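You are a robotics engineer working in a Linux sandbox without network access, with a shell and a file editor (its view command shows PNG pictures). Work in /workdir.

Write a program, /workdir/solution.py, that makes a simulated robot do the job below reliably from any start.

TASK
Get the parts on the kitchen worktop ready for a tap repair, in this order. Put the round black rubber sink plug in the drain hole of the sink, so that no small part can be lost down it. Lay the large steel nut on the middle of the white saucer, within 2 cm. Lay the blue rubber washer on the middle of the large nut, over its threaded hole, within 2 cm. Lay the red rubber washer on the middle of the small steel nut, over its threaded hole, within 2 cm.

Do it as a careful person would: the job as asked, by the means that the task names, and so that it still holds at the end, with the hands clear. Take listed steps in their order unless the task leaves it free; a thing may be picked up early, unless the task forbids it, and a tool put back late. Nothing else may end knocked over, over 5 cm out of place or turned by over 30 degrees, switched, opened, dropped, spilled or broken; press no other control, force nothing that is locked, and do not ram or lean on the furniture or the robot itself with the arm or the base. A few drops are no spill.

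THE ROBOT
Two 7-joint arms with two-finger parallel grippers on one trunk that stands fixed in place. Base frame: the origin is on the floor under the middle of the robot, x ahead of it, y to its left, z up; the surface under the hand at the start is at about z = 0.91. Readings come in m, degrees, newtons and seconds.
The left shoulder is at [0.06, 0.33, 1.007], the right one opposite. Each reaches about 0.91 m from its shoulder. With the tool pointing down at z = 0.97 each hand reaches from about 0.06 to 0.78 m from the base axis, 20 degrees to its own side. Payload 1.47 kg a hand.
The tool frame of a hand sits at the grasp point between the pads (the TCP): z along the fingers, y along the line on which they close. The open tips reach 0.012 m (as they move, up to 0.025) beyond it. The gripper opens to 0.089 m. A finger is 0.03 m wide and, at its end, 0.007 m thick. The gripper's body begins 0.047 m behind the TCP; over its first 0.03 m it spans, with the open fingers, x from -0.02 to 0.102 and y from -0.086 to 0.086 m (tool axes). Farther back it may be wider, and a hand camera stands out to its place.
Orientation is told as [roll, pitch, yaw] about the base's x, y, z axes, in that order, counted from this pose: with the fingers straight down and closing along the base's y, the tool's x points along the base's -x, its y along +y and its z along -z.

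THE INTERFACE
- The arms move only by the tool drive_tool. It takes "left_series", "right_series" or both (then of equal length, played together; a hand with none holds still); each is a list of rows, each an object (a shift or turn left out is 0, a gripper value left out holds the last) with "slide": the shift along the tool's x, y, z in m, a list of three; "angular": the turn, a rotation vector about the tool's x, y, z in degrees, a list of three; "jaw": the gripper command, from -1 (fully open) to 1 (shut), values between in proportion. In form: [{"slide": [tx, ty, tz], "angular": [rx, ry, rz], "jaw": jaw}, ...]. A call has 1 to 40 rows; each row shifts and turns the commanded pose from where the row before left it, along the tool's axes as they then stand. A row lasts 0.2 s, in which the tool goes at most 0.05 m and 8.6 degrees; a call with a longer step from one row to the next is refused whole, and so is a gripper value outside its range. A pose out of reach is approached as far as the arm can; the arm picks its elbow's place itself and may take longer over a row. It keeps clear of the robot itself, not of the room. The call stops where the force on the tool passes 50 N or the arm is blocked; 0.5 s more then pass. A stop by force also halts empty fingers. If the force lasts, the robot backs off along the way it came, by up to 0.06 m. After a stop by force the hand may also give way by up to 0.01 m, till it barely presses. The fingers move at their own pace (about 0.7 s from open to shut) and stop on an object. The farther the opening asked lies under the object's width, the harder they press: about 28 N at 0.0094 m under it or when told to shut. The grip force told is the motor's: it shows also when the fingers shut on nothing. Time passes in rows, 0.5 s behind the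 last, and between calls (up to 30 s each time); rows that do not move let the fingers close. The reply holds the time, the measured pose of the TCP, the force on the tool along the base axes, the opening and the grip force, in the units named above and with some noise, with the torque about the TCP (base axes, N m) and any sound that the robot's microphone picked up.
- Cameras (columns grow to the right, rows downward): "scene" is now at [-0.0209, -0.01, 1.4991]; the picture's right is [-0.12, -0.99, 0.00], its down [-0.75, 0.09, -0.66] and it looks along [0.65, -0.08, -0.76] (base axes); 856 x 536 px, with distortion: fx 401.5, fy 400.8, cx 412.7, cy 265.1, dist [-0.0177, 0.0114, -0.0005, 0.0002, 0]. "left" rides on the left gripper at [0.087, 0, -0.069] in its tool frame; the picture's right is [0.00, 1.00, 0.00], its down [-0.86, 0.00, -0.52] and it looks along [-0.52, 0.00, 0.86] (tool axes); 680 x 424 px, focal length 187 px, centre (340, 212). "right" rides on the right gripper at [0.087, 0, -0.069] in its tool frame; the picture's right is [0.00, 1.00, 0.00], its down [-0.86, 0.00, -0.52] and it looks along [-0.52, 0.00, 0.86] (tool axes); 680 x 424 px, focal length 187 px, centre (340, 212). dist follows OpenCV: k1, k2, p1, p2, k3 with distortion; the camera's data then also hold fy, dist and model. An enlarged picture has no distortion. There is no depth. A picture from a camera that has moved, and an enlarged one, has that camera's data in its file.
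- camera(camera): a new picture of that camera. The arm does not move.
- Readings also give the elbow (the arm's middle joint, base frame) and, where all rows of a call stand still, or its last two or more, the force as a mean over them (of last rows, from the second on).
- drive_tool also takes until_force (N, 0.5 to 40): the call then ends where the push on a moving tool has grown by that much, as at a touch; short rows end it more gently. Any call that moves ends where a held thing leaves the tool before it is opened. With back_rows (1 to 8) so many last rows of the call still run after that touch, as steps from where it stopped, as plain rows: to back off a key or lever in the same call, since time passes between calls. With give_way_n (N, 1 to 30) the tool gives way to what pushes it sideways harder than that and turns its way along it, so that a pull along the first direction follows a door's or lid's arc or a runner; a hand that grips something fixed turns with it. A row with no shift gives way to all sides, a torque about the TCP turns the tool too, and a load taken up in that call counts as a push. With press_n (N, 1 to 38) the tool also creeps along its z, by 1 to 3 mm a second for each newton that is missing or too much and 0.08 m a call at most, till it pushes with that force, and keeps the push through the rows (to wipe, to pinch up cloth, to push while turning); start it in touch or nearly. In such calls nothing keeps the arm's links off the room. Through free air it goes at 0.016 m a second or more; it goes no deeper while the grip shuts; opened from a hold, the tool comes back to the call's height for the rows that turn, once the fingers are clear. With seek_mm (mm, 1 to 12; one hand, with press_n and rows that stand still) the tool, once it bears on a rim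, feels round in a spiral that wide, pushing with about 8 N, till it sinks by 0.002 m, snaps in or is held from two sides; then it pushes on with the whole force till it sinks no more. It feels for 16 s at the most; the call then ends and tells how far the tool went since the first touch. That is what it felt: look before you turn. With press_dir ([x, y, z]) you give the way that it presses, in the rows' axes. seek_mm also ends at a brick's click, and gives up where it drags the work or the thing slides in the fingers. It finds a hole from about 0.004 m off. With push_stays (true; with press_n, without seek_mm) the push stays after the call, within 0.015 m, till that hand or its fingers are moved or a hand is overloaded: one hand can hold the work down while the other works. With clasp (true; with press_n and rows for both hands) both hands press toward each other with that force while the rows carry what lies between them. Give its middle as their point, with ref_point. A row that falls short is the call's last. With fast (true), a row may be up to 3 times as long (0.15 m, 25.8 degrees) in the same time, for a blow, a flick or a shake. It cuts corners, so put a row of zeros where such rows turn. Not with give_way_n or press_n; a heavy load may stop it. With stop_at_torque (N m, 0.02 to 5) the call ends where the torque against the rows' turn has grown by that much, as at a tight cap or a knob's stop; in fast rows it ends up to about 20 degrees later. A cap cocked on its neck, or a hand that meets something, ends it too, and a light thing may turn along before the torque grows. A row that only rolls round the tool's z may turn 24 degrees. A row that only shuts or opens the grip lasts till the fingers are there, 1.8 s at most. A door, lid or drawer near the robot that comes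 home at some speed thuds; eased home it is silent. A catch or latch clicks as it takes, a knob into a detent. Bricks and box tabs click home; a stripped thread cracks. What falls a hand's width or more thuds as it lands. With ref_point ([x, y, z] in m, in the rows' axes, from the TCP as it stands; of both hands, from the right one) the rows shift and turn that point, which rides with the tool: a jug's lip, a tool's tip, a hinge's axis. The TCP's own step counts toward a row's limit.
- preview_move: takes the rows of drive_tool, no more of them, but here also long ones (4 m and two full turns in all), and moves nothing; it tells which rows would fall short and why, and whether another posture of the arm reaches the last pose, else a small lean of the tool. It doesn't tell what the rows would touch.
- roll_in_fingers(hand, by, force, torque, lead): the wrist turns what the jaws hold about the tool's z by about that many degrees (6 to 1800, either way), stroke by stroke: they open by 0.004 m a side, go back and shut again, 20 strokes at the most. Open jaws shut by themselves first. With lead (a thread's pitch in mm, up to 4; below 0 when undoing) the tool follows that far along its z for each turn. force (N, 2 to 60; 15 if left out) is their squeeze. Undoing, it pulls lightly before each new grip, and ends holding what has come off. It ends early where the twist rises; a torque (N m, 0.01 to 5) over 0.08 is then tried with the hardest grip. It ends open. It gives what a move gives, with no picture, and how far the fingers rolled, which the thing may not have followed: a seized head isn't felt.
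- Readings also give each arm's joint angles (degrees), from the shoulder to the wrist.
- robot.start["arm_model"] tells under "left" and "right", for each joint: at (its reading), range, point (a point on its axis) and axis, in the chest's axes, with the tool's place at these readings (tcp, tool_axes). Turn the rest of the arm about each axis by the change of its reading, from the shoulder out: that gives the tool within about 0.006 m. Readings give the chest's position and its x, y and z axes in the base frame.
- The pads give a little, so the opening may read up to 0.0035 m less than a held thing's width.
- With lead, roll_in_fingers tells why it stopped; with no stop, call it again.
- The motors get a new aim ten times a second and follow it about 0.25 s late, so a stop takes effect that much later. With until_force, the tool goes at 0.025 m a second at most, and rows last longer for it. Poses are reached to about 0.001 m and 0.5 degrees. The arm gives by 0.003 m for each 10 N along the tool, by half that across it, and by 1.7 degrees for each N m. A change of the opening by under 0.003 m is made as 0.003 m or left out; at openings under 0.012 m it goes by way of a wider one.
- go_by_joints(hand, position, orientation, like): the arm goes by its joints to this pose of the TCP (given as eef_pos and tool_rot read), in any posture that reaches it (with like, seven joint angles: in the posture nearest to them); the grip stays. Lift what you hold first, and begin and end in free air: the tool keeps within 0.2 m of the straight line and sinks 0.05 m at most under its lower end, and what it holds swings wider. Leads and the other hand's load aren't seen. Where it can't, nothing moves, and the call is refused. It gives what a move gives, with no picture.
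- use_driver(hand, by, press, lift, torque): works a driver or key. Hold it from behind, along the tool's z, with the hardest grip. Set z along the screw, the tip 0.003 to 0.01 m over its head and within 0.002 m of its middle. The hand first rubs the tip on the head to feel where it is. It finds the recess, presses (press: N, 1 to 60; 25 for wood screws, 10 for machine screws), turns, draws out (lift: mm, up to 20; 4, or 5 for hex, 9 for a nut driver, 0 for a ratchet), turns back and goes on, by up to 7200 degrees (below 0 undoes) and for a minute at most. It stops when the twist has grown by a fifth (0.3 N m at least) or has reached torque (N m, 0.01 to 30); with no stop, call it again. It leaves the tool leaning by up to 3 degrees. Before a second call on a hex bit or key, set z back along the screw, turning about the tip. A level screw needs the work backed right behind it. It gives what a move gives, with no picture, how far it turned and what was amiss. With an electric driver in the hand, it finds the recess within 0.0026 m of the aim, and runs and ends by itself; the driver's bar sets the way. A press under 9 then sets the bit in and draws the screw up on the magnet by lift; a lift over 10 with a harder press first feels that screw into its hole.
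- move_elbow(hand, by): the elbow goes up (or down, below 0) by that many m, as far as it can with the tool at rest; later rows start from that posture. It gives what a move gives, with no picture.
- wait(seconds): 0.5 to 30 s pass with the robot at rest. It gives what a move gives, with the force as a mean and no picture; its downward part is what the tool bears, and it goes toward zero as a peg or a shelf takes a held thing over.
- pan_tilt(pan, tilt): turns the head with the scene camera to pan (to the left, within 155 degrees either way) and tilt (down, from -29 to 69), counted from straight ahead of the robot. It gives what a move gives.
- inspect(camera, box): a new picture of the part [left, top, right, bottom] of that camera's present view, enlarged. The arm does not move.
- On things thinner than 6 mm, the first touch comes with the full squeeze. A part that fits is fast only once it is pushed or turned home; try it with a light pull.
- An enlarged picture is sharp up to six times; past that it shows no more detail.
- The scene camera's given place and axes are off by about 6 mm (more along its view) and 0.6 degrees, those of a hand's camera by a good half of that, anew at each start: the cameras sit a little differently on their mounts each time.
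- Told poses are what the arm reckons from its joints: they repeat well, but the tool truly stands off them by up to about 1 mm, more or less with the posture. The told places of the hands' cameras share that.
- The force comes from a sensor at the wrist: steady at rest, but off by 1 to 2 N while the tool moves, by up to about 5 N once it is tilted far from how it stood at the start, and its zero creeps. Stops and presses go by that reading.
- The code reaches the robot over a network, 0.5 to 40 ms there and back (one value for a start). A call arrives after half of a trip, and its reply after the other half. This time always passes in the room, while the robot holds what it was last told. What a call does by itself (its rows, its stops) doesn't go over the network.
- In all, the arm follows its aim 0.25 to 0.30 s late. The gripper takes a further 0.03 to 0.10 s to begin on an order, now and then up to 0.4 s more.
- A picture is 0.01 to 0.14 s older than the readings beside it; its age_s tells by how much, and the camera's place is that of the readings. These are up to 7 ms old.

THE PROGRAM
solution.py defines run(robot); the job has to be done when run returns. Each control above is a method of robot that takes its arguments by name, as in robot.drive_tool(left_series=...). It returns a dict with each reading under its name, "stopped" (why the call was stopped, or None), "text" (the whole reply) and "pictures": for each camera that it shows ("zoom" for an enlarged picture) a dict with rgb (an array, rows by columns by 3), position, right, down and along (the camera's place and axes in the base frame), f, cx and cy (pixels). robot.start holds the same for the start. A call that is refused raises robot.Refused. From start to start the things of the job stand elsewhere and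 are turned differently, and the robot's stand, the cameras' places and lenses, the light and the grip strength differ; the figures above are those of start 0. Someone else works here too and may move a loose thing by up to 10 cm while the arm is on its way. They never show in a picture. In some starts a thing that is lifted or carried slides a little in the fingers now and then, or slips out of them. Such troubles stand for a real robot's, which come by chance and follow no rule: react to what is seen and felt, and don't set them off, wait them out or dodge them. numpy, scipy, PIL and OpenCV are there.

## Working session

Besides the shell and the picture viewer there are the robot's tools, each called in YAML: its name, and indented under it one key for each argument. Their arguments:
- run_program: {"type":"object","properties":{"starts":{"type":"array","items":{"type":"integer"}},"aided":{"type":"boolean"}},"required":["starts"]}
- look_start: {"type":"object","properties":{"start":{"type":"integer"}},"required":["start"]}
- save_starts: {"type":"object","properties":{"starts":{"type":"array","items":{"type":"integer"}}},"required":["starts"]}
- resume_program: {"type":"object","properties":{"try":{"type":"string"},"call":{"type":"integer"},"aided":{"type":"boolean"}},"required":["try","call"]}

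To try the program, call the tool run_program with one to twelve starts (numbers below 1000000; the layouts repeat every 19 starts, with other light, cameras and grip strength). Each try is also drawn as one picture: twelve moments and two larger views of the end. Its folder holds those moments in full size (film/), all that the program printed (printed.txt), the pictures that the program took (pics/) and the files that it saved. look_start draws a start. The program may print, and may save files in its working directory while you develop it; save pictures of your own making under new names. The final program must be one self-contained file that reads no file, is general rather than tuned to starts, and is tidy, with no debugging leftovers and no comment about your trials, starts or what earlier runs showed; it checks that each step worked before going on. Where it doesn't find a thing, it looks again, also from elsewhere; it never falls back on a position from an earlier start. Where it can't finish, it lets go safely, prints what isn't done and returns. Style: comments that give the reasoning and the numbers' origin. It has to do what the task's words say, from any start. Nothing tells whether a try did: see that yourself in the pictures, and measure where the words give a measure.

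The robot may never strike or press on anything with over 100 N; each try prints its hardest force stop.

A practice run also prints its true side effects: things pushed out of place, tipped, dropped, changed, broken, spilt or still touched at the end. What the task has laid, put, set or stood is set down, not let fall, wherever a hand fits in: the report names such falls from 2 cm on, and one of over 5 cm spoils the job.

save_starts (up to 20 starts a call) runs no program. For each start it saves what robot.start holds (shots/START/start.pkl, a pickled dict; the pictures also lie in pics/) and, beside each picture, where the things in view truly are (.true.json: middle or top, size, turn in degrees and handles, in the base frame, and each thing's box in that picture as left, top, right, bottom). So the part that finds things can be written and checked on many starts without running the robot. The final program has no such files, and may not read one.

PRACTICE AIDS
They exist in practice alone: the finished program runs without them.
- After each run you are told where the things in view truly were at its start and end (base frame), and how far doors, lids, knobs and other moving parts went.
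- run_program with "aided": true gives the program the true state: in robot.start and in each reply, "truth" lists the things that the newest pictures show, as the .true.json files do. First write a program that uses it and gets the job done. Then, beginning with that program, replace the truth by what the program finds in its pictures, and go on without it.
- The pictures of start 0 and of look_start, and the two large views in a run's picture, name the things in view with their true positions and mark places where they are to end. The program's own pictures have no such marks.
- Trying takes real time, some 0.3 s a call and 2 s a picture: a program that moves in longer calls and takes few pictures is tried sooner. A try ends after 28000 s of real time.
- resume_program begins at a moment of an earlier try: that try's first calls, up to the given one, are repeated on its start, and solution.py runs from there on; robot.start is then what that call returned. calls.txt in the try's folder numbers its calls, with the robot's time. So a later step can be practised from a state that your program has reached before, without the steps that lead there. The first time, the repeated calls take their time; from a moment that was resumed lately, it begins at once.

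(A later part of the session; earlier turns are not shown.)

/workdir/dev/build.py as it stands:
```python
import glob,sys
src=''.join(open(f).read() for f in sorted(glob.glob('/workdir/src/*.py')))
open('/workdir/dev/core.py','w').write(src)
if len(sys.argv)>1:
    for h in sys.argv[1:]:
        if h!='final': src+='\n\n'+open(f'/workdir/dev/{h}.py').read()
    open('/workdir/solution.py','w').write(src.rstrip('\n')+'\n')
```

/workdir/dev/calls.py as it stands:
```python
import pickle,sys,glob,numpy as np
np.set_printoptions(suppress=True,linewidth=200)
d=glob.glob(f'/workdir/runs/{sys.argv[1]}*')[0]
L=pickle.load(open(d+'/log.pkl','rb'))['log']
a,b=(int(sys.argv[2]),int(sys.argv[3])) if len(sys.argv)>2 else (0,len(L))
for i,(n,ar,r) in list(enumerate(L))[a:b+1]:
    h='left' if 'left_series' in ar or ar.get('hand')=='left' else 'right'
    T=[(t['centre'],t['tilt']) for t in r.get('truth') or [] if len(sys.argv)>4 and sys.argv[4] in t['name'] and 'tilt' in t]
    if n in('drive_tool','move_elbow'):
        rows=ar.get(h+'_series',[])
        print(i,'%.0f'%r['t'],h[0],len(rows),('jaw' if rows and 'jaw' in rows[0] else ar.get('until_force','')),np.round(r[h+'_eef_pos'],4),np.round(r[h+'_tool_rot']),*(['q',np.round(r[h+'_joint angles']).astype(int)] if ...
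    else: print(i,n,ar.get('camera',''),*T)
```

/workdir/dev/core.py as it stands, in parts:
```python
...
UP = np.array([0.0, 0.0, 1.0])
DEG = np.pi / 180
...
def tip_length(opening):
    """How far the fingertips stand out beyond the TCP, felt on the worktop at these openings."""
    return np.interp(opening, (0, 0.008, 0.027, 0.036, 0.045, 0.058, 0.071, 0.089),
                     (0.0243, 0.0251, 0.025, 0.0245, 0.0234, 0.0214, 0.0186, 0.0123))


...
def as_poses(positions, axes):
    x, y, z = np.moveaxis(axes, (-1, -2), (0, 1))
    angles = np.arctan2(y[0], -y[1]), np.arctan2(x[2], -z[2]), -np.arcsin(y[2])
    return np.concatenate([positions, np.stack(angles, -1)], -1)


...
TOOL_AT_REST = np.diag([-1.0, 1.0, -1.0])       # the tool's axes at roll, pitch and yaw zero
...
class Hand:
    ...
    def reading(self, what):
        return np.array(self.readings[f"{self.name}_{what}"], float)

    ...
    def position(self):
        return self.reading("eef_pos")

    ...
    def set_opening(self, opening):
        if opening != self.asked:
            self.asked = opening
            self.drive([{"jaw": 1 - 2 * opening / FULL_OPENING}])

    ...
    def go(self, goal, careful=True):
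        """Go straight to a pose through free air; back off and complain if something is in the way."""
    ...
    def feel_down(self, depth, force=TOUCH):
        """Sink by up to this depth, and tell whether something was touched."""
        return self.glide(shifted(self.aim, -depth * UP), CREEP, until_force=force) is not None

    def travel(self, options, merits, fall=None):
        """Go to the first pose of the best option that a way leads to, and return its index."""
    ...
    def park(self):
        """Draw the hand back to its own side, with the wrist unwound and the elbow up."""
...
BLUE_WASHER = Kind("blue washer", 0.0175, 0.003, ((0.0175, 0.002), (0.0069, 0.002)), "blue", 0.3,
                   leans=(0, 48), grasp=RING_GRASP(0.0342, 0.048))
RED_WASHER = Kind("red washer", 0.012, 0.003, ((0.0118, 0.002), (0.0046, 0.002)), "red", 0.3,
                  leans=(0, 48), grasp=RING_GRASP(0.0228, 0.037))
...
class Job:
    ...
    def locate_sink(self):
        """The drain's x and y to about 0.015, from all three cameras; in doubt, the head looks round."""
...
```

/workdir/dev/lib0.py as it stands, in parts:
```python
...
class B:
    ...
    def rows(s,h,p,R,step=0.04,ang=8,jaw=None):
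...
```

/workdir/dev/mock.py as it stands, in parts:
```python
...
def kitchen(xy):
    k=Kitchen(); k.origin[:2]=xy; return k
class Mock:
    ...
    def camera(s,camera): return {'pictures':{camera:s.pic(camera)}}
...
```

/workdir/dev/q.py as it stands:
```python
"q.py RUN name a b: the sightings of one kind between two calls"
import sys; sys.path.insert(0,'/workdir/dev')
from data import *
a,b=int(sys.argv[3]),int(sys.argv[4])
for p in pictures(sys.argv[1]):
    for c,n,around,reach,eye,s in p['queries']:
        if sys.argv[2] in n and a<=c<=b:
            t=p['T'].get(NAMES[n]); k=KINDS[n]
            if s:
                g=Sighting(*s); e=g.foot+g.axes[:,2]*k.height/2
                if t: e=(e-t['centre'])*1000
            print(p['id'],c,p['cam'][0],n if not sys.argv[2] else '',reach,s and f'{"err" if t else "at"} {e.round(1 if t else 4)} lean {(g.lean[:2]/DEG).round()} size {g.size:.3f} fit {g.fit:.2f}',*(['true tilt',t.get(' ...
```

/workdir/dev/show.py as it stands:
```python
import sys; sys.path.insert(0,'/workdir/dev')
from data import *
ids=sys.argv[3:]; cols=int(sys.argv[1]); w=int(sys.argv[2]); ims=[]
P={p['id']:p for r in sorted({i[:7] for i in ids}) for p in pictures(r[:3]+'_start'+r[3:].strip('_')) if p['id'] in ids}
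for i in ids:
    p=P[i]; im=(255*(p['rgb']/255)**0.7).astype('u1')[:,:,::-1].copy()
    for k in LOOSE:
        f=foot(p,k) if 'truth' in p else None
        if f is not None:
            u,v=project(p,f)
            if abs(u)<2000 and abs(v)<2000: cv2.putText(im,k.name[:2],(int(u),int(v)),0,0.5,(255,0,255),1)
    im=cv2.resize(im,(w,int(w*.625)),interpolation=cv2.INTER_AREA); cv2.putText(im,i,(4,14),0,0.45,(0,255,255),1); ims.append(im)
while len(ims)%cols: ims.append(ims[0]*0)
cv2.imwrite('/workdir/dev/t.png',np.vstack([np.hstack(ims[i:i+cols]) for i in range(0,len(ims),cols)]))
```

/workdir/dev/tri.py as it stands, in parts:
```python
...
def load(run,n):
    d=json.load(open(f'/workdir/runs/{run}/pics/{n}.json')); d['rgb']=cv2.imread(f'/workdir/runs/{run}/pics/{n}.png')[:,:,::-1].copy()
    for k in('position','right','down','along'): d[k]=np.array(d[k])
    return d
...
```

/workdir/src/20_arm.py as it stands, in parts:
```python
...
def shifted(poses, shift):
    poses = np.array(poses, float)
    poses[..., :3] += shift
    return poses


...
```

```bash
cd /workdir/dev; python3 q.py 022_start230 blue 85 128; python3 q.py 022_start235 blue 100 135; python3 - <<'E'
import pickle
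L=pickle.load(open('/workdir/runs/022_start235/log.pkl','rb'))['log']
for i in (80,108):
  for t in L[i][2]['truth']:
    if t['name'] in('trap washer','saucer'): print({k:v for k,v in t.items() if k not in('box',)})
E
```

```text
022_230/110 90 r  0.06 err [ 0.  -0.7  1.5] lean [-5.  0.] size 1.013 fit 0.72 true tilt 0
022_230/115 94 r  0.03 err [ 0.5 -0.6  2. ] lean [5. 5.] size 1.000 fit 0.65 true tilt 0
022_230/119 97 r  0.03 err [-0.7  0.1  1.6] lean [0. 5.] size 1.000 fit 0.73 true tilt 0
022_230/123 100 r  0.03 err [5.2 1.1 5.4] lean [  5. -15.] size 0.974 fit 0.48 true tilt 0
022_230/125 102 r  0.03 err [ 0.2 -0.6  2.1] lean [5. 5.] size 1.000 fit 0.65 true tilt 0
022_230/128 104 r  0.03 err [ 0.3 -1.1  2. ] lean [5. 5.] size 1.000 fit 0.69 true tilt 0
022_230/130 106 r  0.03 err [ 0.5 -0.2  2. ] lean [5. 5.] size 1.000 fit 0.69 true tilt 0
022_230/139 114 r  0.03 err [ 1.2 -0.   2. ] lean [5. 5.] size 0.987 fit 0.69 true tilt 0
022_230/141 116 r  0.03 err [1.3 0.3 2.1] lean [-5.  5.] size 0.987 fit 0.69 true tilt 0
022_230/143 118 r  0.03 err [-1.5  1.  -0. ] lean [0. 0.] size 1.013 fit 0.69 true tilt 0
022_230/147 121 r  0.03 err [ 1.   0.9 -0. ] lean [0. 0.] size 1.013 fit 0.69 true tilt 0
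022_230/149 123 r  0.03 err [ 1.   1.2 -0. ] lean [0. 0.] size 1.013 fit 0.69 true tilt 0
022_230/151 125 r  0.03 err [ 1.1  1.1 -0. ] lean [0. 0.] size 1.013 fit 0.69 true tilt 0
022_235/122 103 r  0.06 err [0.2 1.2 2. ] lean [-5. -5.] size 1.000 fit 0.77 true tilt 0
022_235/127 107 r  0.03 err [-0.2 -2.   1.9] lean [-5. -5.] size 1.013 fit 0.68 true tilt 0
022_235/129 109 r  0.03 err [ 0.1 -1.6  1.9] lean [-5. -5.] size 1.013 fit 0.67 true tilt 0
022_235/142 120 l  0.03 err [0.6 0.1 1.5] lean [ 0. -5.] size 0.987 fit 0.79 true tilt 0
022_235/148 125 r  0.03 err [0.1 1.6 2. ] lean [-5.  5.] size 1.000 fit 0.77 true tilt 0
022_235/151 128 r  0.03 err [-1.2  1.4  2.1] lean [-5.  5.] size 1.000 fit 0.71 true tilt 0
022_235/153 130 r  0.03 err [-1.1  1.2  2.1] lean [-5.  5.] size 1.000 fit 0.71 true tilt 0
{'name': 'saucer', 'centre': [0.517, -0.317, 0.919], 'size': [0.12, 0.12, 0.018], 'yaw': -166.0, 'tilt': 0, 'foot_top_z': [0.91, 0.928]}
{'name': 'trap washer', 'centre': [0.527, -0.359, 0.924], 'size': [0.036, 0.034, 0.003], 'yaw': -66.0, 'tilt': 25, 'foot_top_z': [0.914, 0.934]}
{'name': 'saucer', 'centre': [0.517, -0.317, 0.919], 'size': [0.12, 0.12, 0.018], 'yaw': -166.0, 'tilt': 0, 'foot_top_z': [0.91, 0.928]}
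{'name': 'trap washer', 'centre': [0.521, -0.336, 0.916], 'size': [0.036, 0.034, 0.003], 'yaw': -58.0, 'tilt': 0, 'foot_top_z': [0.915, 0.918]}
```

```bash
cd /workdir/dev; python3 show.py 3 560 022_235/122 022_235/127 022_235/142 022_230/115 022_230/123 022_230/147; cat t_probe.py; cat ../runs/017*/printed.txt | grep -i -E "probe|^ *r |saucer" | head -40
```

```text
def run(robot):
    robot = Logged(robot) if 'Logged' in globals() else robot
    job = Job(robot)
    T = {t['name']: t for t in robot.start['truth']}
    job.kitchen = Kitchen(job.locate_sink())
    job.hands = left, right = [Hand(job.robot, job.readings, name, job.kitchen) for name in HANDS]
    left.other, right.other = right, left
    left.park(); right.park()
    c = np.array([*T['saucer']['centre'][:2], 0.91]); print(T['saucer'])
    right.set_opening(0.0)
    tilt = 35 * DEG
    def pose(r, z):
        p = np.array([0, 0, 0, 0, tilt, 0.]); ax = tool_axes(p)
        p[:3] = c + (-r, 0, z) - ax @ (-0.015, 0, 0.0243)
        return p
    right.travel(pose(0, 0.05)[None, None], [0])
    for r in (0, .02, .03, .035, .04, .045, .05, .055, .059, .08):
        right.go(pose(r, 0.022))
        s = right.glide(pose(r, -0.003), 0.001, until_force=0.7)
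        tip = right.position + right.axes @ (-0.015, 0, 0.0243) - c
        t = [t for t in job.readings.get('truth', []) if t['name'] == 'saucer']
        print(r, np.round(tip, 4), job.readings['right_force'], t and (t[0]['centre'], t[0]['tilt']))
        right.go(pose(r, 0.022))
    right.go(pose(r, 0.05))
{'name': 'saucer', 'centre': [0.437, -0.241, 0.919], 'size': [0.12, 0.12, 0.018], 'yaw': 121.0, 'tilt': 0, 'foot_top_z': [0.91, 0.928]}
```

View /workdir/dev/t.png

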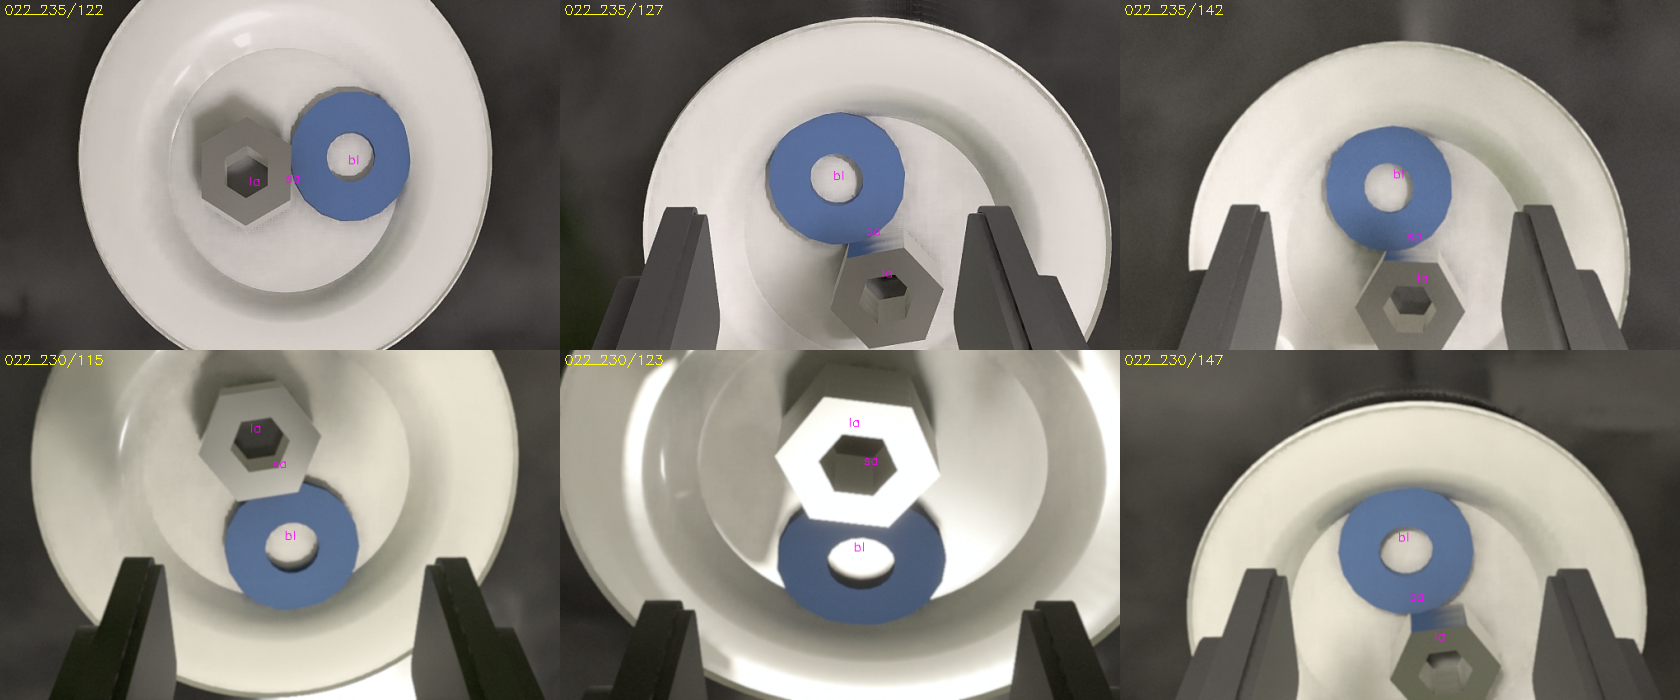

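```bash
cd /workdir; cat runs/017*/printed.txt | cut -c1-160; cd dev; cat > x.py <<'E'
import pickle,glob,numpy as np
S=set()
for d in sorted(glob.glob('/workdir/runs/0[12][0-9]*/log.pkl')):
    T={}
    for n,a,r in pickle.load(open(d,'rb'))['log']:
        for t in r.get('truth') or []: T[t['name']]=t
        if n in('inspect','wait') and 'saucer' in T:
            for k in('trap washer','m sixteen nut'):
                t=T.get(k)
                if t:
                    rr=np.linalg.norm(np.subtract(t['centre'],T['saucer']['centre'])[:2])
                    dn=np.linalg.norm(np.subtract(t['centre'],T['m sixteen nut']['centre'])[:2]) if 'm sixteen nut' in T else 1
                    if .012<rr<.07 and t['centre'][2]<.935 and (k!='trap washer' or dn>.028): S.add((k,round(rr*1000),round((t['centre'][2]-.91)*1000),t['tilt'],round((t['foot_top_z'][0]-.91)*1000)))
for s in sorted(S): print(s)
E
python3 x.py
```

```text
{'name': 'saucer', 'centre': [0.437, -0.241, 0.919], 'size': [0.12, 0.12, 0.018], 'yaw': 121.0, 'tilt': 0, 'foot_top_z': [0.91, 0.928]}
0 [-0.0006 -0.0004  0.0048] [-0.2, 0.1, 0.8] ([0.437, -0.241, 0.919], 0)
0.02 [-0.0212 -0.0004  0.009 ] [0.1, 0.3, 0.2] ([0.437, -0.241, 0.919], 0)
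0.03 [-0.0306 -0.0004  0.0073] [0.1, 0.2, 0.3] ([0.437, -0.241, 0.919], 0)
0.035 [-0.0352 -0.0008  0.0186] [-0.1, 0.1, 0.0] ([0.437, -0.241, 0.919], 0)
0.04 [-0.0402  0.0003  0.0096] [0.1, 0.4, 0.4] ([0.437, -0.241, 0.919], 0)
0.045 [-0.0452 -0.0003  0.0115] [0.4, 0.4, 0.5] ([0.437, -0.241, 0.919], 0)
0.05 [-0.051   0.0002  0.014 ] [0.4, 0.5, 0.5] ([0.436, -0.241, 0.919], 0)
0.055 [-0.0558  0.0002  0.0161] [0.2, 0.4, 0.3] ([0.436, -0.241, 0.919], 0)
0.059 [-0.0591 -0.0002  0.0169] [-0.2, 0.5, 0.2] ([0.436, -0.241, 0.919], 0)
0.08 [-0.0802 -0.0007  0.0177] [0.3, 0.2, 0.0] ([0.436, -0.241, 0.919], 0)
('m sixteen nut', 12, 11, 0, 5)
('m sixteen nut', 13, 11, 0, 5)
('m sixteen nut', 14, 11, 0, 5)
('m sixteen nut', 18, 11, 0, 5)
('m sixteen nut', 22, 11, 0, 5)
('m sixteen nut', 24, 13, 8, 4)
('m sixteen nut', 30, 14, 15, 3)
('trap washer', 19, 6, 0, 5)
('trap washer', 20, 6, 0, 5)
('trap washer', 21, 6, 0, 5)
('trap washer', 34, 11, 16, 4)
('trap washer', 43, 14, 25, 4)
('trap washer', 43, 15, 25, 3)
('trap washer', 44, 14, 23, 3)
('trap washer', 44, 15, 24, 3)
('trap washer', 45, 15, 24, 3)
```

```bash
cd /workdir/dev; cat > g.py <<'E'
"g.py RUNPREFIX: all washer grasps: touch height, force, width"
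import pickle,sys,glob,numpy as np
sys.path.insert(0,'/workdir/dev')
from core import *
np.set_printoptions(suppress=True,linewidth=200)
for d in sorted(glob.glob(f'/workdir/runs/{sys.argv[1]}*')):
    P=pickle.load(open(d+'/log.pkl','rb')); L=P['log']; Q=P['queries']
    for i,(n,ar,r) in enumerate(L):
        h='left' if 'left_series' in ar else 'right'; rows=ar.get(h+'_series',[])
        if n=='drive_tool' and 'jaw' in rows[0] and L[i-1][1].get('until_force')==2.5:
            w=(1-rows[0]['jaw'])/2*.089
            for k in(BLUE_WASHER,RED_WASHER):
                if abs(w-k.grasp.width+k.grasp.squeeze)<1e-4:
                    b=L[i-1][2]; A=Rotation.from_euler('xyz',r[h+'_tool_rot'],degrees=True).as_matrix()@TOOL_AT_REST; p=as_poses(np.array(r[h+'_eef_pos']),A)
                    q=[q for q in Q if q[0]<i and q[1]==k.name and q[5]][-1][5][0]
                    low=lambda r:(r[h+'_eef_pos'][2]+A[2,2]*tip_length(r[h+'_width'])-abs(A[2,0])*.015-q[2])*1000
                    print(d[-12:],i,k.name[:3],h[0],np.degrees(p[3:]).round().astype(int),'tip z %.1f %.1f'%(low(b),low(r)),'F',b[h+'_force'][2],r[h+'_force'][2],'w',r[h+'_width'],L[i+1][2].get(h+'_width'),'G',r[h+'_grip_force'],'rel',((q-p[:3])@A*1000).round(1)[:2],'' if r[h+'_width']>w+.0015 else 'MISS')
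E
python3 g.py 019; python3 g.py 014 2>&1 | tail -25; python3 g.py 018; python3 g.py 015 | tail
```

```text
019_start209 94 blu r [-30   0   0] tip z -0.0 0.3 F 1.0 3.9 w 0.0361 0.0361 G 13.1 rel [-1.2  0.1] 
019_start219 81 blu r [0 0 0] tip z 0.2 0.2 F 0.3 2.4 w 0.036 0.036 G 16.3 rel [-0.7  0.4] 
019_start219 103 red r [15  0  0] tip z -0.0 0.2 F 0.3 2.4 w 0.0231 0.0231 G 11.3 rel [-0.7 -0.3] 
019_start220 130 blu r [30  0  0] tip z 0.2 0.1 F 0.3 2.4 w 0.0356 0.0356 G 12.8 rel [-0.8 -0.2] 
019_start220 152 red r [-30   0   0] tip z 0.2 0.2 F 0.4 2.6 w 0.0241 0.0241 G 13.1 rel [ 0.4 -0.5] 
019_start221 113 blu r [15  0  0] tip z 0.8 0.9 F 0.3 3.3 w 0.034 0.034 G 13.2 rel [-0.4  0.3] 
019_start221 126 blu r [30  0  0] tip z 0.7 0.5 F 0.7 4.1 w 0.0359 0.0359 G 18.5 rel [ 0.3 -0.2] 
019_start221 148 red r [0 0 0] tip z 0.7 0.6 F 0.6 2.7 w 0.0239 0.0239 G 18.1 rel [-0.7 -0.2] 
019_start222 95 blu r [0 0 0] tip z -0.4 -0.7 F 0.5 2.8 w 0.036 0.036 G 16.3 rel [-0.8  0.5] 
019_start222 117 red r [-45   0   0] tip z -0.5 -0.2 F 0.5 2.7 w 0.0235 0.0235 G 13.6 rel [ 8.7 -0.1] 
019_start223 80 blu r [15  0  0] tip z 0.2 -0.0 F 0.5 2.8 w 0.0304 0.0475 G 0.6 rel [-0.7  0.2] MISS
019_start223 95 blu r [0 0 0] tip z 0.1 0.2 F 0.3 2.3 w 0.0355 0.0355 G 13.2 rel [-0.6  0.3] 
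019_start223 117 red r [0 0 0] tip z 0.1 -0.0 F 0.1 2.7 w 0.0232 0.0232 G 11.7 rel [-9.   0.1] 
019_start224 72 blu r [45  0  0] tip z 0.2 -0.1 F 0.9 3.4 w 0.0309 0.048 G 1.2 rel [-1.2  0.1] MISS
019_start224 89 blu r [-15   0   0] tip z 0.1 -0.2 F 0.7 4.2 w 0.0348 0.0348 G 13.3 rel [-9.   0.2] 
019_start224 116 red r [0 0 0] tip z 0.2 -0.0 F 0.2 2.6 w 0.024 0.024 G 16.3 rel [-0.1 -0.6] 
Traceback (most recent call last):
  File "/workdir/dev/g.py", line 15, in <module>
    q=[q for q in Q if q[0]<i and q[1]==k.name and q[5]][-1][5][0]
                                                   ~^^^
IndexError: tuple index out of range
018_start206 112 blu r [0 0 0] tip z 0.1 0.2 F 0.7 4.1 w 0.0356 0.0356 G 16.4 rel [-0.8  0.1] 
018_start207 135 blu r [0 0 0] tip z 1.2 0.9 F 0.6 4.4 w 0.036 0.036 G 16.6 rel [-0.4 -0.4] 
018_start207 155 blu r [-106  -27    3] tip z -4.5 -6.8 F 2.5 1.1 w 0.0326 0.0299 G 6.9 rel [ 7. -1.] 
018_start207 186 blu r [-105  -27    3] tip z -5.5 -6.9 F 0.6 0.1 w 0.0343 0.0343 G 10.4 rel [ 7.1 -0.1] 
018_start207 202 blu r [45 22  0] tip z -1.9 -3.6 F 0.3 2.1 w 0.036 0.036 G 16.8 rel [-12.    0.2] 
018_start207 226 blu r [ 76   5 -27] tip z 15.2 12.9 F 1.2 0.0 w 0.0303 0.0476 G 0.1 rel [-7.  -5.6] MISS
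018_start207 236 blu r [ 75   5 -27] tip z 11.8 10.5 F 0.0 0.4 w 0.0303 0.0476 G 0.0 rel [-7.6 -5.1] MISS
018_start207 246 blu r [ 76   4 -27] tip z 6.5 4.9 F 0.9 0.4 w 0.0309 0.0476 G 0.1 rel [-7.  -1.4] MISS
018_start207 258 blu r [179 -30   5] tip z -1.2 -2.8 F 1.8 0.5 w 0.0309 0.0476 G 0.4 rel [2.6 0.6] MISS
015_start200 196 red r [30  0  0] tip z 2.5 3.4 F -0.2 2.9 w 0.0195 0.0365 G 0.0 rel [-0.3  0.2] MISS
015_start200 207 red r [30  0  0] tip z 2.5 3.2 F 0.2 3.0 w 0.0195 0.0365 G 0.1 rel [-0.9 -0. ] MISS
015_start200 218 red r [30  0  0] tip z 2.3 3.4 F 0.5 4.4 w 0.0173 0.0368 G 1.0 rel [-0.9  0.1] MISS
015_start201 126 blu r [15  0  0] tip z 0.3 0.1 F 0.4 3.1 w 0.0353 0.0353 G 10.7 rel [-0.2  0.4] 
015_start201 148 red r [-30   0   0] tip z 0.1 0.4 F 0.4 2.0 w 0.0241 0.0241 G 10.6 rel [-0.5 -0.2] 
015_start202 106 blu r [30  0  0] tip z 0.2 0.0 F -0.1 2.6 w 0.036 0.036 G 12.0 rel [-0.2 -0.1] 
015_start202 128 red r [0 0 0] tip z -0.0 0.1 F 0.3 2.3 w 0.0241 0.0241 G 11.0 rel [ 0.1 -0.2] 
015_start203 104 blu r [0 0 0] tip z 0.7 0.5 F 0.4 2.4 w 0.036 0.036 G 14.1 rel [-0.  -0.3] 
015_start203 117 blu r [0 0 0] tip z 0.6 0.5 F 0.3 4.0 w 0.0348 0.0348 G 13.7 rel [-0.5  0.2] 
015_start203 139 red r [-75   0   0] tip z 0.5 0.5 F 0.4 2.5 w 0.0232 0.0232 G 11.1 rel [-0.2  0.1] 
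```

```bash
cd /workdir/dev; python3 q.py 019_start223 blue 70 96; python3 q.py 019_start224 blue 60 90; python3 calls.py 019_start224 69 78 | cut -c1-170;  python3 calls.py 019_start223 78 86 | cut -c1-170
```

```text
019_223/088 71 r  0.06 None
019_223/093 75 r  0.03 at [ 0.3811 -0.2598  0.9115] lean [0. 0.] size 1.013 fit 0.87
019_223/095 77 r  0.03 at [ 0.3812 -0.2599  0.9115] lean [0. 0.] size 1.013 fit 0.84
019_223/105 86 r  0.03 None
019_223/106 87 r  0.13 at [ 0.3407 -0.2287  0.9115] lean [0. 0.] size 1.026 fit 0.81
019_223/110 90 r  0.03 at [ 0.3396 -0.228   0.9115] lean [0. 0.] size 1.013 fit 0.93
019_223/112 92 r  0.03 at [ 0.3394 -0.2279  0.9115] lean [0. 0.] size 1.013 fit 0.92
019_224/079 63 r  0.06 None
019_224/084 67 r  0.03 at [ 0.4033 -0.3483  0.9115] lean [0. 0.] size 1.013 fit 0.91
019_224/086 69 r  0.03 at [ 0.4033 -0.3483  0.9115] lean [0. 0.] size 1.013 fit 0.91
019_224/097 78 r  0.03 None
019_224/098 79 r  0.13 None
019_224/099 80 r  0.17 None
019_224/100 81 s  0.17 at [ 0.3203 -0.3555  0.913 ] lean [ 0. -5.] size 1.000 fit 0.74
019_224/104 84 r  0.03 at [ 0.321  -0.3689  0.9115] lean [0. 0.] size 1.013 fit 0.90
019_224/106 86 r  0.03 at [ 0.321  -0.3692  0.9115] lean [0. 0.] size 1.013 fit 0.91
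69 inspect right
70 118 r 4 10 [ 0.4037 -0.3478  0.9423] [   0.   -0. -135.] q [ -3 -23   0 144   0  59 -48] w 0.0477 G 0.0 F [-0.1 -0.2  0.4] 
71 120 r 5 2.5 [ 0.4041 -0.3479  0.9332] [   0.   -0. -135.] q [ -3 -22   0 145   0  58 -48] w 0.0477 G 0.1 F [ 0.  -0.3  0.9]  the force on the tool changed by as much a
72 121 r 1 jaw [ 0.404  -0.3474  0.9347] [   0.    0. -135.] q [ -3 -22   0 144   0  58 -48] w 0.0309 G 1.2 F [-1.3  0.9  3.4] 
73 122 r 1 jaw [ 0.4038 -0.3485  0.9331] [   0.    0. -135.] q [ -3 -22   0 145   0  58 -48] w 0.048 G 0.1 F [ 0.  -0.1  1. ] 
74 123 r 1 10 [ 0.4033 -0.3485  0.9428] [   0.    0. -135.] q [ -3 -23   0 144   0  59 -48] w 0.048 G 0.1 F [ 0.  -0.2  0.1] 
75 125 r 4 10 [ 0.403  -0.348   0.9749] [   0.    0. -135.] q [ -3 -25   0 140   0  65 -48] w 0.048 G 0.1 F [ 0.  -0.1 -0.2] 
76 128 r 8  [ 0.4034 -0.3481  0.975 ] [ -0.  -0. 165.] q [-13 -25   8 140   4  65   8] w 0.048 G 0.0 F [ 0.  -0.2  0.2] 
77 inspect right
78 inspect right
78 130 r 4 10 [ 0.3815 -0.2597  0.9425] [   0.    0. -165.] q [ -6 -28  17 146   9  61 -10] w 0.0475 G 0.0 F [ 0.   0.1 -0.2] 
79 131 r 5 2.5 [ 0.3814 -0.2601  0.9332] [   0.    0. -165.] q [ -6 -27  18 147   9  59 -10] w 0.0475 G 0.1 F [-0.4  0.   0.5]  the force on the tool changed by as much a
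80 132 r 1 jaw [ 0.3818 -0.2595  0.9348] [   0.    0. -165.] q [ -6 -27  18 147   9  59 -10] w 0.0304 G 0.6 F [-0.7  1.3  2.8] 
81 133 r 1 jaw [ 0.3815 -0.2596  0.9332] [   0.    0. -165.] q [ -6 -27  18 147   9  59 -10] w 0.0475 G 0.1 F [-0.4 -0.4  0.3] 
82 134 r 1 10 [ 0.3814 -0.2598  0.9428] [   0.    0. -165.] q [ -6 -28  17 146   9  61 -10] w 0.0475 G 0.1 F [-0.3  0.2 -0.4] 
83 136 r 4 10 [ 0.3813 -0.2598  0.9754] [   0.    0. -165.] q [ -6 -29  16 142   9  67 -10] w 0.0475 G 0.2 F [-0.3  0.2 -0.3] 
84 138 r 6  [ 0.3817 -0.2602  0.9754] [ -0.  -0. 150.] q [-15 -30  23 142  13  68  31] w 0.0475 G 0.1 F [-0.2  0.2 -0.3] 
85 inspect right
86 inspect right
```

```bash
cd /workdir/dev; cat > g.py <<'E'
"g.py RUNPREFIX: all washer grasps: roll, force, width"
import pickle,sys,glob,numpy as np
sys.path.insert(0,'/workdir/dev')
from core import *
np.set_printoptions(suppress=True,linewidth=200)
for d in sorted(sum((glob.glob(f'/workdir/runs/{a}*/log.pkl') for a in sys.argv[1:]),[])):
    P=pickle.load(open(d,'rb')); L=P['log']
    for i,(n,ar,r) in enumerate(L):
        h='left' if 'left_series' in ar else 'right'; rows=ar.get(h+'_series',[])
        if n=='drive_tool' and 'jaw' in rows[0] and L[i-1][1].get('until_force')==2.5:
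            w=(1-rows[0]['jaw'])/2*.089
            for k in(BLUE_WASHER,RED_WASHER):
                if abs(w-k.grasp.width+k.grasp.squeeze)<6e-4:
                    b=L[i-1][2]; ax=lambda r:Rotation.from_euler('xyz',r[h+'_tool_rot'],degrees=True).as_matrix()@TOOL_AT_REST; A=ax(r); p=as_poses(np.array(r[h+'_eef_pos']),A); pb=as_poses(np.array(r[h+'_eef_pos']),ax(b))
                    if abs(p[4])>.1 or p[2]>.937: continue
                    c=L[i-2][2]
                    F=(np.array(r[h+'_force'])-c.get(h+'_force',0))@A; M=(np.array(r[h+'_wrist_torque'])-c.get(h+'_wrist_torque',0))@A
                    print(d[14:26],i,k.name[:3],'tilt,roll',np.degrees(pb[4:]).round(2),np.degrees(p[4:]).round(2),'F',F.round(1),'M',M.round(3),'w',r[h+'_width'],'G',r[h+'_grip_force'],'' if r[h+'_width']>w+.0015 else 'MISS')
E
python3 g.py 019 018 015 014 | cut -c1-150
```

```text
014_start190 67 blu tilt,roll [ 0. -0.] [-0.   0.1] F [-0.4  0.  -2.7] M [-0.015 -0.026  0.   ] w 0.036 G 13.6 
014_start190 91 red tilt,roll [-0.2  0.1] [-0.1  0. ] F [ 0.4  1.1 -1.9] M [0.046 0.02  0.01 ] w 0.0188 G 0.1 MISS
014_start190 104 red tilt,roll [0.1 0.1] [0.1 0.1] F [ 0.  -0.3 -2. ] M [-0.014 -0.071 -0.01 ] w 0.0232 G 8.4 
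014_start190 115 red tilt,roll [ 0.1 -0. ] [0.1 0.1] F [-0.7 -0.  -2.3] M [-0.007 -0.007  0.01 ] w 0.0228 G 9.2 
014_start191 69 blu tilt,roll [ 0.  -0.1] [ 0. -0.] F [-0.5  0.3 -2. ] M [ 0.035 -0.053  0.02 ] w 0.0348 G 7.6 
014_start191 112 red tilt,roll [-0.1 -0. ] [ 0. -0.] F [-0.4  0.1 -2.5] M [-0.024  0.021  0.   ] w 0.0228 G 7.7 
014_start192 71 blu tilt,roll [-0.1  0.2] [ 0. -0.] F [ 0.6  1.2 -2.3] M [-0.015 -0.026  0.01 ] w 0.0356 G 12.6 
014_start192 91 red tilt,roll [-0.1 -0.1] [ 0. -0.] F [-0.7  0.  -2.8] M [0.004 0.022 0.   ] w 0.0239 G 12.4 
014_start193 68 blu tilt,roll [0.1 0.1] [0.2 0. ] F [ 1.2  0.5 -2.1] M [-0.02  0.02 -0.  ] w 0.0356 G 14.3 
014_start193 92 red tilt,roll [-0.2  0.1] [ 0. -0.] F [-0.4 -0.3 -2.2] M [-0.082  0.002  0.   ] w 0.024 G 12.9 
014_start194 67 blu tilt,roll [-0.2 -0. ] [ 0. -0.] F [-0.3  0.1 -2.8] M [-0.01  -0.017  0.01 ] w 0.0344 G 9.5 
014_start194 79 blu tilt,roll [-0.2  0.2] [-0.1  0.2] F [-0.3  0.4 -2.5] M [ 0.001  0.022 -0.   ] w 0.0344 G 9.4 
014_start194 99 red tilt,roll [ 0.1 -0. ] [ 0.1 -0. ] F [-0.1 -0.  -2.1] M [-0.049 -0.007 -0.   ] w 0.0237 G 11.8 
014_start195 69 blu tilt,roll [0.  0.2] [ 0. -0.] F [-0.4  0.3 -2.7] M [-0.017 -0.026 -0.03 ] w 0.0348 G 13.8 
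014_start195 93 red tilt,roll [ 0. -0.] [ 0. -0.] F [ 1.1  1.  -2.3] M [ 0.017 -0.015 -0.01 ] w 0.0231 G 13.3 
014_start197 74 blu tilt,roll [-0.   0.3] [0.1 0.1] F [-0.4 -0.  -2.3] M [-0.014 -0.066  0.02 ] w 0.0345 G 13.5 
014_start197 94 red tilt,roll [-0.1  0. ] [0.  0.1] F [-0.6 -0.  -2.5] M [ 0.017  0.026 -0.   ] w 0.0241 G 14.1 
014_start198 69 blu tilt,roll [-0.3  0.1] [-0.2  0. ] F [-0.3  1.4 -2.5] M [-0.04  0.01  0.03] w 0.036 G 11.9 
014_start198 112 red tilt,roll [-0.2 -0. ] [-0.1 -0. ] F [ 0.5  0.1 -1.8] M [ 0.035 -0.007 -0.   ] w 0.0232 G 9.8 
014_start198 124 red tilt,roll [ 0.1 -0.2] [ 0.1 -0.2] F [-0.6 -0.2 -2.3] M [0.007 0.007 0.   ] w 0.0232 G 10.8 
014_start199 74 blu tilt,roll [0.1 0.1] [-0.2 -0. ] F [-1.2 -1.2 -4.4] M [ 0.05   0.064 -0.01 ] w 0.0359 G 14.0 
014_start199 113 red tilt,roll [-0.  -0.4] [ 0.1 -0.3] F [-0.5 -0.5 -2.1] M [0.014 0.014 0.   ] w 0.0231 G 11.2 
015_start200 114 blu tilt,roll [0.1 0.2] [0.1 0.1] F [-0.3  1.3 -2.7] M [-0.08 -0.04 -0.01] w 0.036 G 11.8 
015_start200 136 red tilt,roll [-0.3 -0. ] [-0.2 -0. ] F [ 0.   0.7 -1.9] M [-0.052  0.038  0.02 ] w 0.0237 G 9.8 
015_start201 126 blu tilt,roll [-0.1 -0.1] [0.1 0. ] F [-0.3  0.3 -3. ] M [0.013 0.066 0.04 ] w 0.0353 G 10.7 
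015_start201 148 red tilt,roll [-0.2 -0. ] [-0.1  0. ] F [ 0.3  0.7 -2. ] M [-0.057  0.021  0.02 ] w 0.0241 G 10.6 
015_start202 106 blu tilt,roll [0.  0.2] [ 0. -0.] F [-0.4  1.5 -2.7] M [-0.055 -0.044  0.   ] w 0.036 G 12.0 
015_start202 128 red tilt,roll [-0.1 -0.1] [-0.1 -0.1] F [-0.8  0.  -2.6] M [ 0.03  0.02 -0.01] w 0.0241 G 11.0 
015_start203 104 blu tilt,roll [ 0. -0.] [ 0. -0.] F [-0.8  0.1 -2.4] M [0.02 0.03 0.  ] w 0.036 G 14.1 
015_start203 117 blu tilt,roll [0.1 0.1] [ 0.1 -0. ] F [-1.6  0.1 -4. ] M [-0.04 -0.01  0.01] w 0.0348 G 13.7 
015_start203 139 red tilt,roll [-0.1 -0.2] [ 0. -0.] F [ 1.1 -1.3 -2.8] M [-0.022  0.004  0.02 ] w 0.0232 G 11.1 
018_start206 112 blu tilt,roll [ 0.1 -0. ] [ 0.2 -0.2] F [-1.5  0.4 -4.1] M [-0.07  0.04  0.01] w 0.0356 G 16.4 
018_start207 135 blu tilt,roll [-0.3 -0. ] [ 0. -0.] F [-1.8  0.2 -4. ] M [0.   0.03 0.01] w 0.036 G 16.6 
019_start209 94 blu tilt,roll [-0.3 -0.2] [-0.1 -0.3] F [-0.9 -0.4 -3.8] M [-0.103  0.002  0.01 ] w 0.0361 G 13.1 
019_start219 81 blu tilt,roll [-0.1 -0. ] [ 0. -0.] F [-0.2  0.1 -2.5] M [ 0.01 -0.06  0.  ] w 0.036 G 16.3 
019_start219 103 red tilt,roll [-0.1 -0.1] [ 0.  -0.1] F [-0.8  0.1 -2.4] M [ 0.073 -0.001 -0.01 ] w 0.0231 G 11.3 
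019_start220 130 blu tilt,roll [-0.1 -0. ] [ 0. -0.] F [-0.4 -0.6 -2.6] M [-0.032 -0.065  0.   ] w 0.0356 G 12.8 
019_start220 152 red tilt,roll [0.1 0.2] [ 0. -0.] F [-0.1  0.6 -3. ] M [-0.014 -0.084 -0.01 ] w 0.0241 G 13.1 
019_start221 113 blu tilt,roll [-0.2  0.1] [0.1 0.2] F [ 0.2  0.3 -3.4] M [0.068 0.018 0.   ] w 0.034 G 13.2 
019_start221 126 blu tilt,roll [-0.1  0.1] [ 0. -0.] F [-1.8 -0.1 -3.9] M [-0.001 -0.058  0.   ] w 0.0359 G 18.5 
019_start221 148 red tilt,roll [ 0.1 -0.1] [ 0.1 -0. ] F [-0.3 -0.2 -2.7] M [ 0.04 -0.    0.03] w 0.0239 G 18.1 
019_start222 95 blu tilt,roll [0.1 0.1] [0.  0.1] F [-0.7 -0.  -2.7] M [-0.01 -0.03 -0.01] w 0.036 G 16.3 
019_start222 117 red tilt,roll [0.1 0. ] [0.2 0.1] F [-0.4  0.4 -2.4] M [0.014 0.014 0.   ] w 0.0235 G 13.6 
019_start223 80 blu tilt,roll [ 0.  -0.1] [ 0. -0.] F [-0.4 -1.3 -3. ] M [ 0.059 -0.026  0.01 ] w 0.0304 G 0.6 MISS
019_start223 95 blu tilt,roll [ 0. -0.] [ 0. -0.] F [-0.9  0.4 -2.6] M [ 0.01 -0.02 -0.01] w 0.0355 G 13.2 
019_start223 117 red tilt,roll [-0.2 -0.2] [-0.1 -0. ] F [-0.2 -1.4 -3.2] M [ 0.12  0.01 -0.04] w 0.0232 G 11.7 
019_start224 72 blu tilt,roll [-0.1 -0.1] [ 0. -0.] F [-0.1 -1.6 -3. ] M [ 0.141 -0.042 -0.01 ] w 0.0309 G 1.2 MISS
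019_start224 89 blu tilt,roll [0.  0.1] [ 0. -0.] F [-1.  -0.5 -4. ] M [ 0.021 -0.078 -0.01 ] w 0.0348 G 13.3 
019_start224 116 red tilt,roll [-0.2  0.1] [-0.1 -0. ] F [-0.6 -0.1 -2.4] M [-0.05 -0.    0.01] w 0.024 G 16.3 
```

```bash
cd /workdir/dev; cat > t_wash.py <<'E'
def run(robot):
    job = Job(robot); T = {}
    def truth(n):
        for t in job.readings.get('truth') or []: T[t['name']] = t
        return T[n]
    job.kitchen.origin[:2] = job.locate_sink(); job.kitchen.surveyed = True
    left, h = job.hands; left.park(); h.park()
    rng = np.random.default_rng(1); res = {}
    name, kind = 'trap washer', BLUE_WASHER; W = kind.grasp.width
    home = job.kitchen.origin + (-0.06, -0.66, 0.91)
    def pose(xy, z, head, roll=0): return np.array([xy[0], xy[1], 0.91 + z + tip_length(0.048), head, 0, roll])
    h.set_opening(0.048)
    c = truth(name)['centre']; h.travel(pose(c, 0.04, 0)[None, None], [0]); robot.camera(camera='right')
    V = _VARIANTS
    for i in range(_N):
        v = list(V)[i % len(V)]; press, stages = V[v]
        t = truth(name); c = np.array(t['centre'])
        if c[2] > 0.9125 or c[2] < 0.9: print('odd', t); break
        if i % len(V) == 0: head, roll, off = rng.uniform(-0.3, 0.3), rng.choice([-1, 1]) * rng.uniform(0.25, 0.55) * DEG, rng.uniform(-0.0007, 0.0007, 2)
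        try:
            if np.linalg.norm(c[:2] - h.position[:2]) > 0.004:
                h.go(shifted(h.aim, (0.965 - h.aim[2]) * UP), False); h.go(pose(c[:2] + off, 0.03, head, roll), False)
            h.go(pose(c[:2] + off, 0.005, head, roll), False)
            h.feel_down(0.009, press)
            for w in stages:
                if w == 'feel': h.go(shifted(h.aim, 0.003 * UP), False); h.feel_down(0.008, press)
                else: h.set_opening(W + w)
            F = h.reading('force') @ h.axes; ok = h.holding; w, G = h.opening, h.reading('grip_force')
            if ok:
                h.go(shifted(h.aim, 0.008 * UP), False); t2 = truth(name); ok = t2['centre'][2] > 0.913
                if np.linalg.norm(c[:2] - home[:2]) > 0.03:
                    h.go(pose(c, 0.03, head), False); h.go(pose(home, 0.03, head), False)
                h.go(pose(h.aim, 0.002, head), False)
        except Setback as e: print('setback', e)
        h.set_opening(0.048); t3 = truth(name)
        res.setdefault(v, []).append(ok)
        print(v, 'roll %.2f' % (roll / DEG), F.round(1), w, G, 'tilt %d' % t2['tilt'] if ok else 'MISS %.3f' % np.linalg.norm(t3['centre'] - c), file=open('wash.txt', 'a'))
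    print({v: (int(sum(r)), len(r)) for v, r in res.items()})
    h.go(shifted(h.aim, 0.04 * UP), False)
_VARIANTS = {'A': (2.5, [-0.0036]), 'B': (8, [-0.0036]), 'C': (2.5, [0.005, 'feel', -0.0036]), 'D': (2.5, [-0.0018]), 'E': (8, [0.005, -0.0018])}
_N = 100
E
python3 build.py t_wash
```

```text
(no output)
```

run_program:
  starts: [17]
  aided: true

```text
start 17: the program ran to its end; ended at 695 s after 697 calls; force stops 0; side effects: none; picture: runs/023_start17/film.png
truly, at the start (base frame, m): sink plug middle [0.579, -0.025, 0.925], turned 16.0 degrees; sink outlet top [0.525, 0.345, 0.767], turned -90.0 degrees; m sixteen nut middle [0.448, -0.228, 0.916], turned 121.0 degrees; saucer middle [0.531, -0.45, 0.919], turned -102.0 degrees; trap washer middle [0.488, -0.287, 0.911], turned 16.0 degrees; hose washer middle [0.41, -0.561, 0.911], turned -68.0 degrees; m ten nut middle [0.537, -0.293, 0.914], turned -73.0 degrees; sponge middle [0.582, 0.6, 0.926]; key tag middle [0.32, -0.538, 0.911], turned 0.0 degrees; washing-up liquid bottle middle [0.715, 0.6, 1.04], turned -48.0 degrees; dishwasher start key middle [0.248, -0.315, 0.815], slid to -0.0 (shut 0.0, open 0.003); hand soap bottle middle [0.798, 0.574, 1.001], turned -20.0 degrees; dish cloth middle [0.608, 0.105, 0.997], its own corners [[0.633, 0.07, 0.944], [0.598, 0.156, 0.957], [0.579, 0.151, 0.958], [0.611, 0.064, 0.945]], 20% lying open; kettle cord middle [0.747, -0.266, 0.945]; kettle middle [0.666, -0.664, 1.03], turned -78.0 degrees; kettle switch middle [0.58, -0.707, 0.948], turned to 0.0 degrees (shut 0.0, open 14.0)
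truly, at the end (base frame, m): sink plug middle [0.579, -0.025, 0.925], turned 16.0 degrees; sink outlet top [0.525, 0.345, 0.767], turned -90.0 degrees; m sixteen nut middle [0.448, -0.228, 0.916], turned 121.0 degrees; saucer middle [0.531, -0.45, 0.919], turned -102.0 degrees; trap washer middle [0.454, -0.314, 0.911], turned 48.0 degrees; hose washer middle [0.41, -0.561, 0.911], turned -68.0 degrees; m ten nut middle [0.537, -0.293, 0.914], turned -73.0 degrees; dishwasher start key middle [0.248, -0.315, 0.815], slid to -0.0 (shut 0.0, open 0.003); key tag middle [0.32, -0.538, 0.911], turned 0.0 degrees; kettle cord middle [0.747, -0.266, 0.945]; kettle base middle [0.66, -0.635, 0.921], turned -78.0 degrees; tap lever middle [0.623, 0.026, 1.064], turned to -0.0 degrees (shut 0.0, open 28.0); kettle middle [0.666, -0.664, 1.03], turned -78.0 degrees; kettle lid middle [0.661, -0.639, 1.136], turned to -0.0 degrees (shut 0.0, open 82.0); sponge middle [0.582, 0.6, 0.926]; dish cloth middle [0.608, 0.105, 0.997], its own corners [[0.633, 0.07, 0.944], [0.598, 0.156, 0.957], [0.579, 0.151, 0.958], [0.611, 0.064, 0.945]], 20% lying open
truly, parts that move: dishwasher start key slides from 0 (shut) to 3 (open) mm: -0 at the start, -0 to -0 on the way, -0 at the end; kettle switch turns from 0 (shut) to 14 (open) degrees: 0 at the start, 0 to 0 on the way, 0 at the end; cutlery drawer slides from 0 (shut) to 420 (open) mm: 0 at the start, 0 to 0 on the way, 0 at the end; tap lever turns from 0 (shut) to 28 (open) degrees: -0 at the start, -0 to -0 on the way, -0 at the end; kettle lid turns from 0 (shut) to 82 (open) degrees: -0 at the start, -0 to -0 on the way, -0 at the end
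setback it slipped out of the fingers
{'A': (20, 20), 'B': (20, 20), 'C': (20, 20), 'D': (20, 20), 'E': (20, 20)}
```

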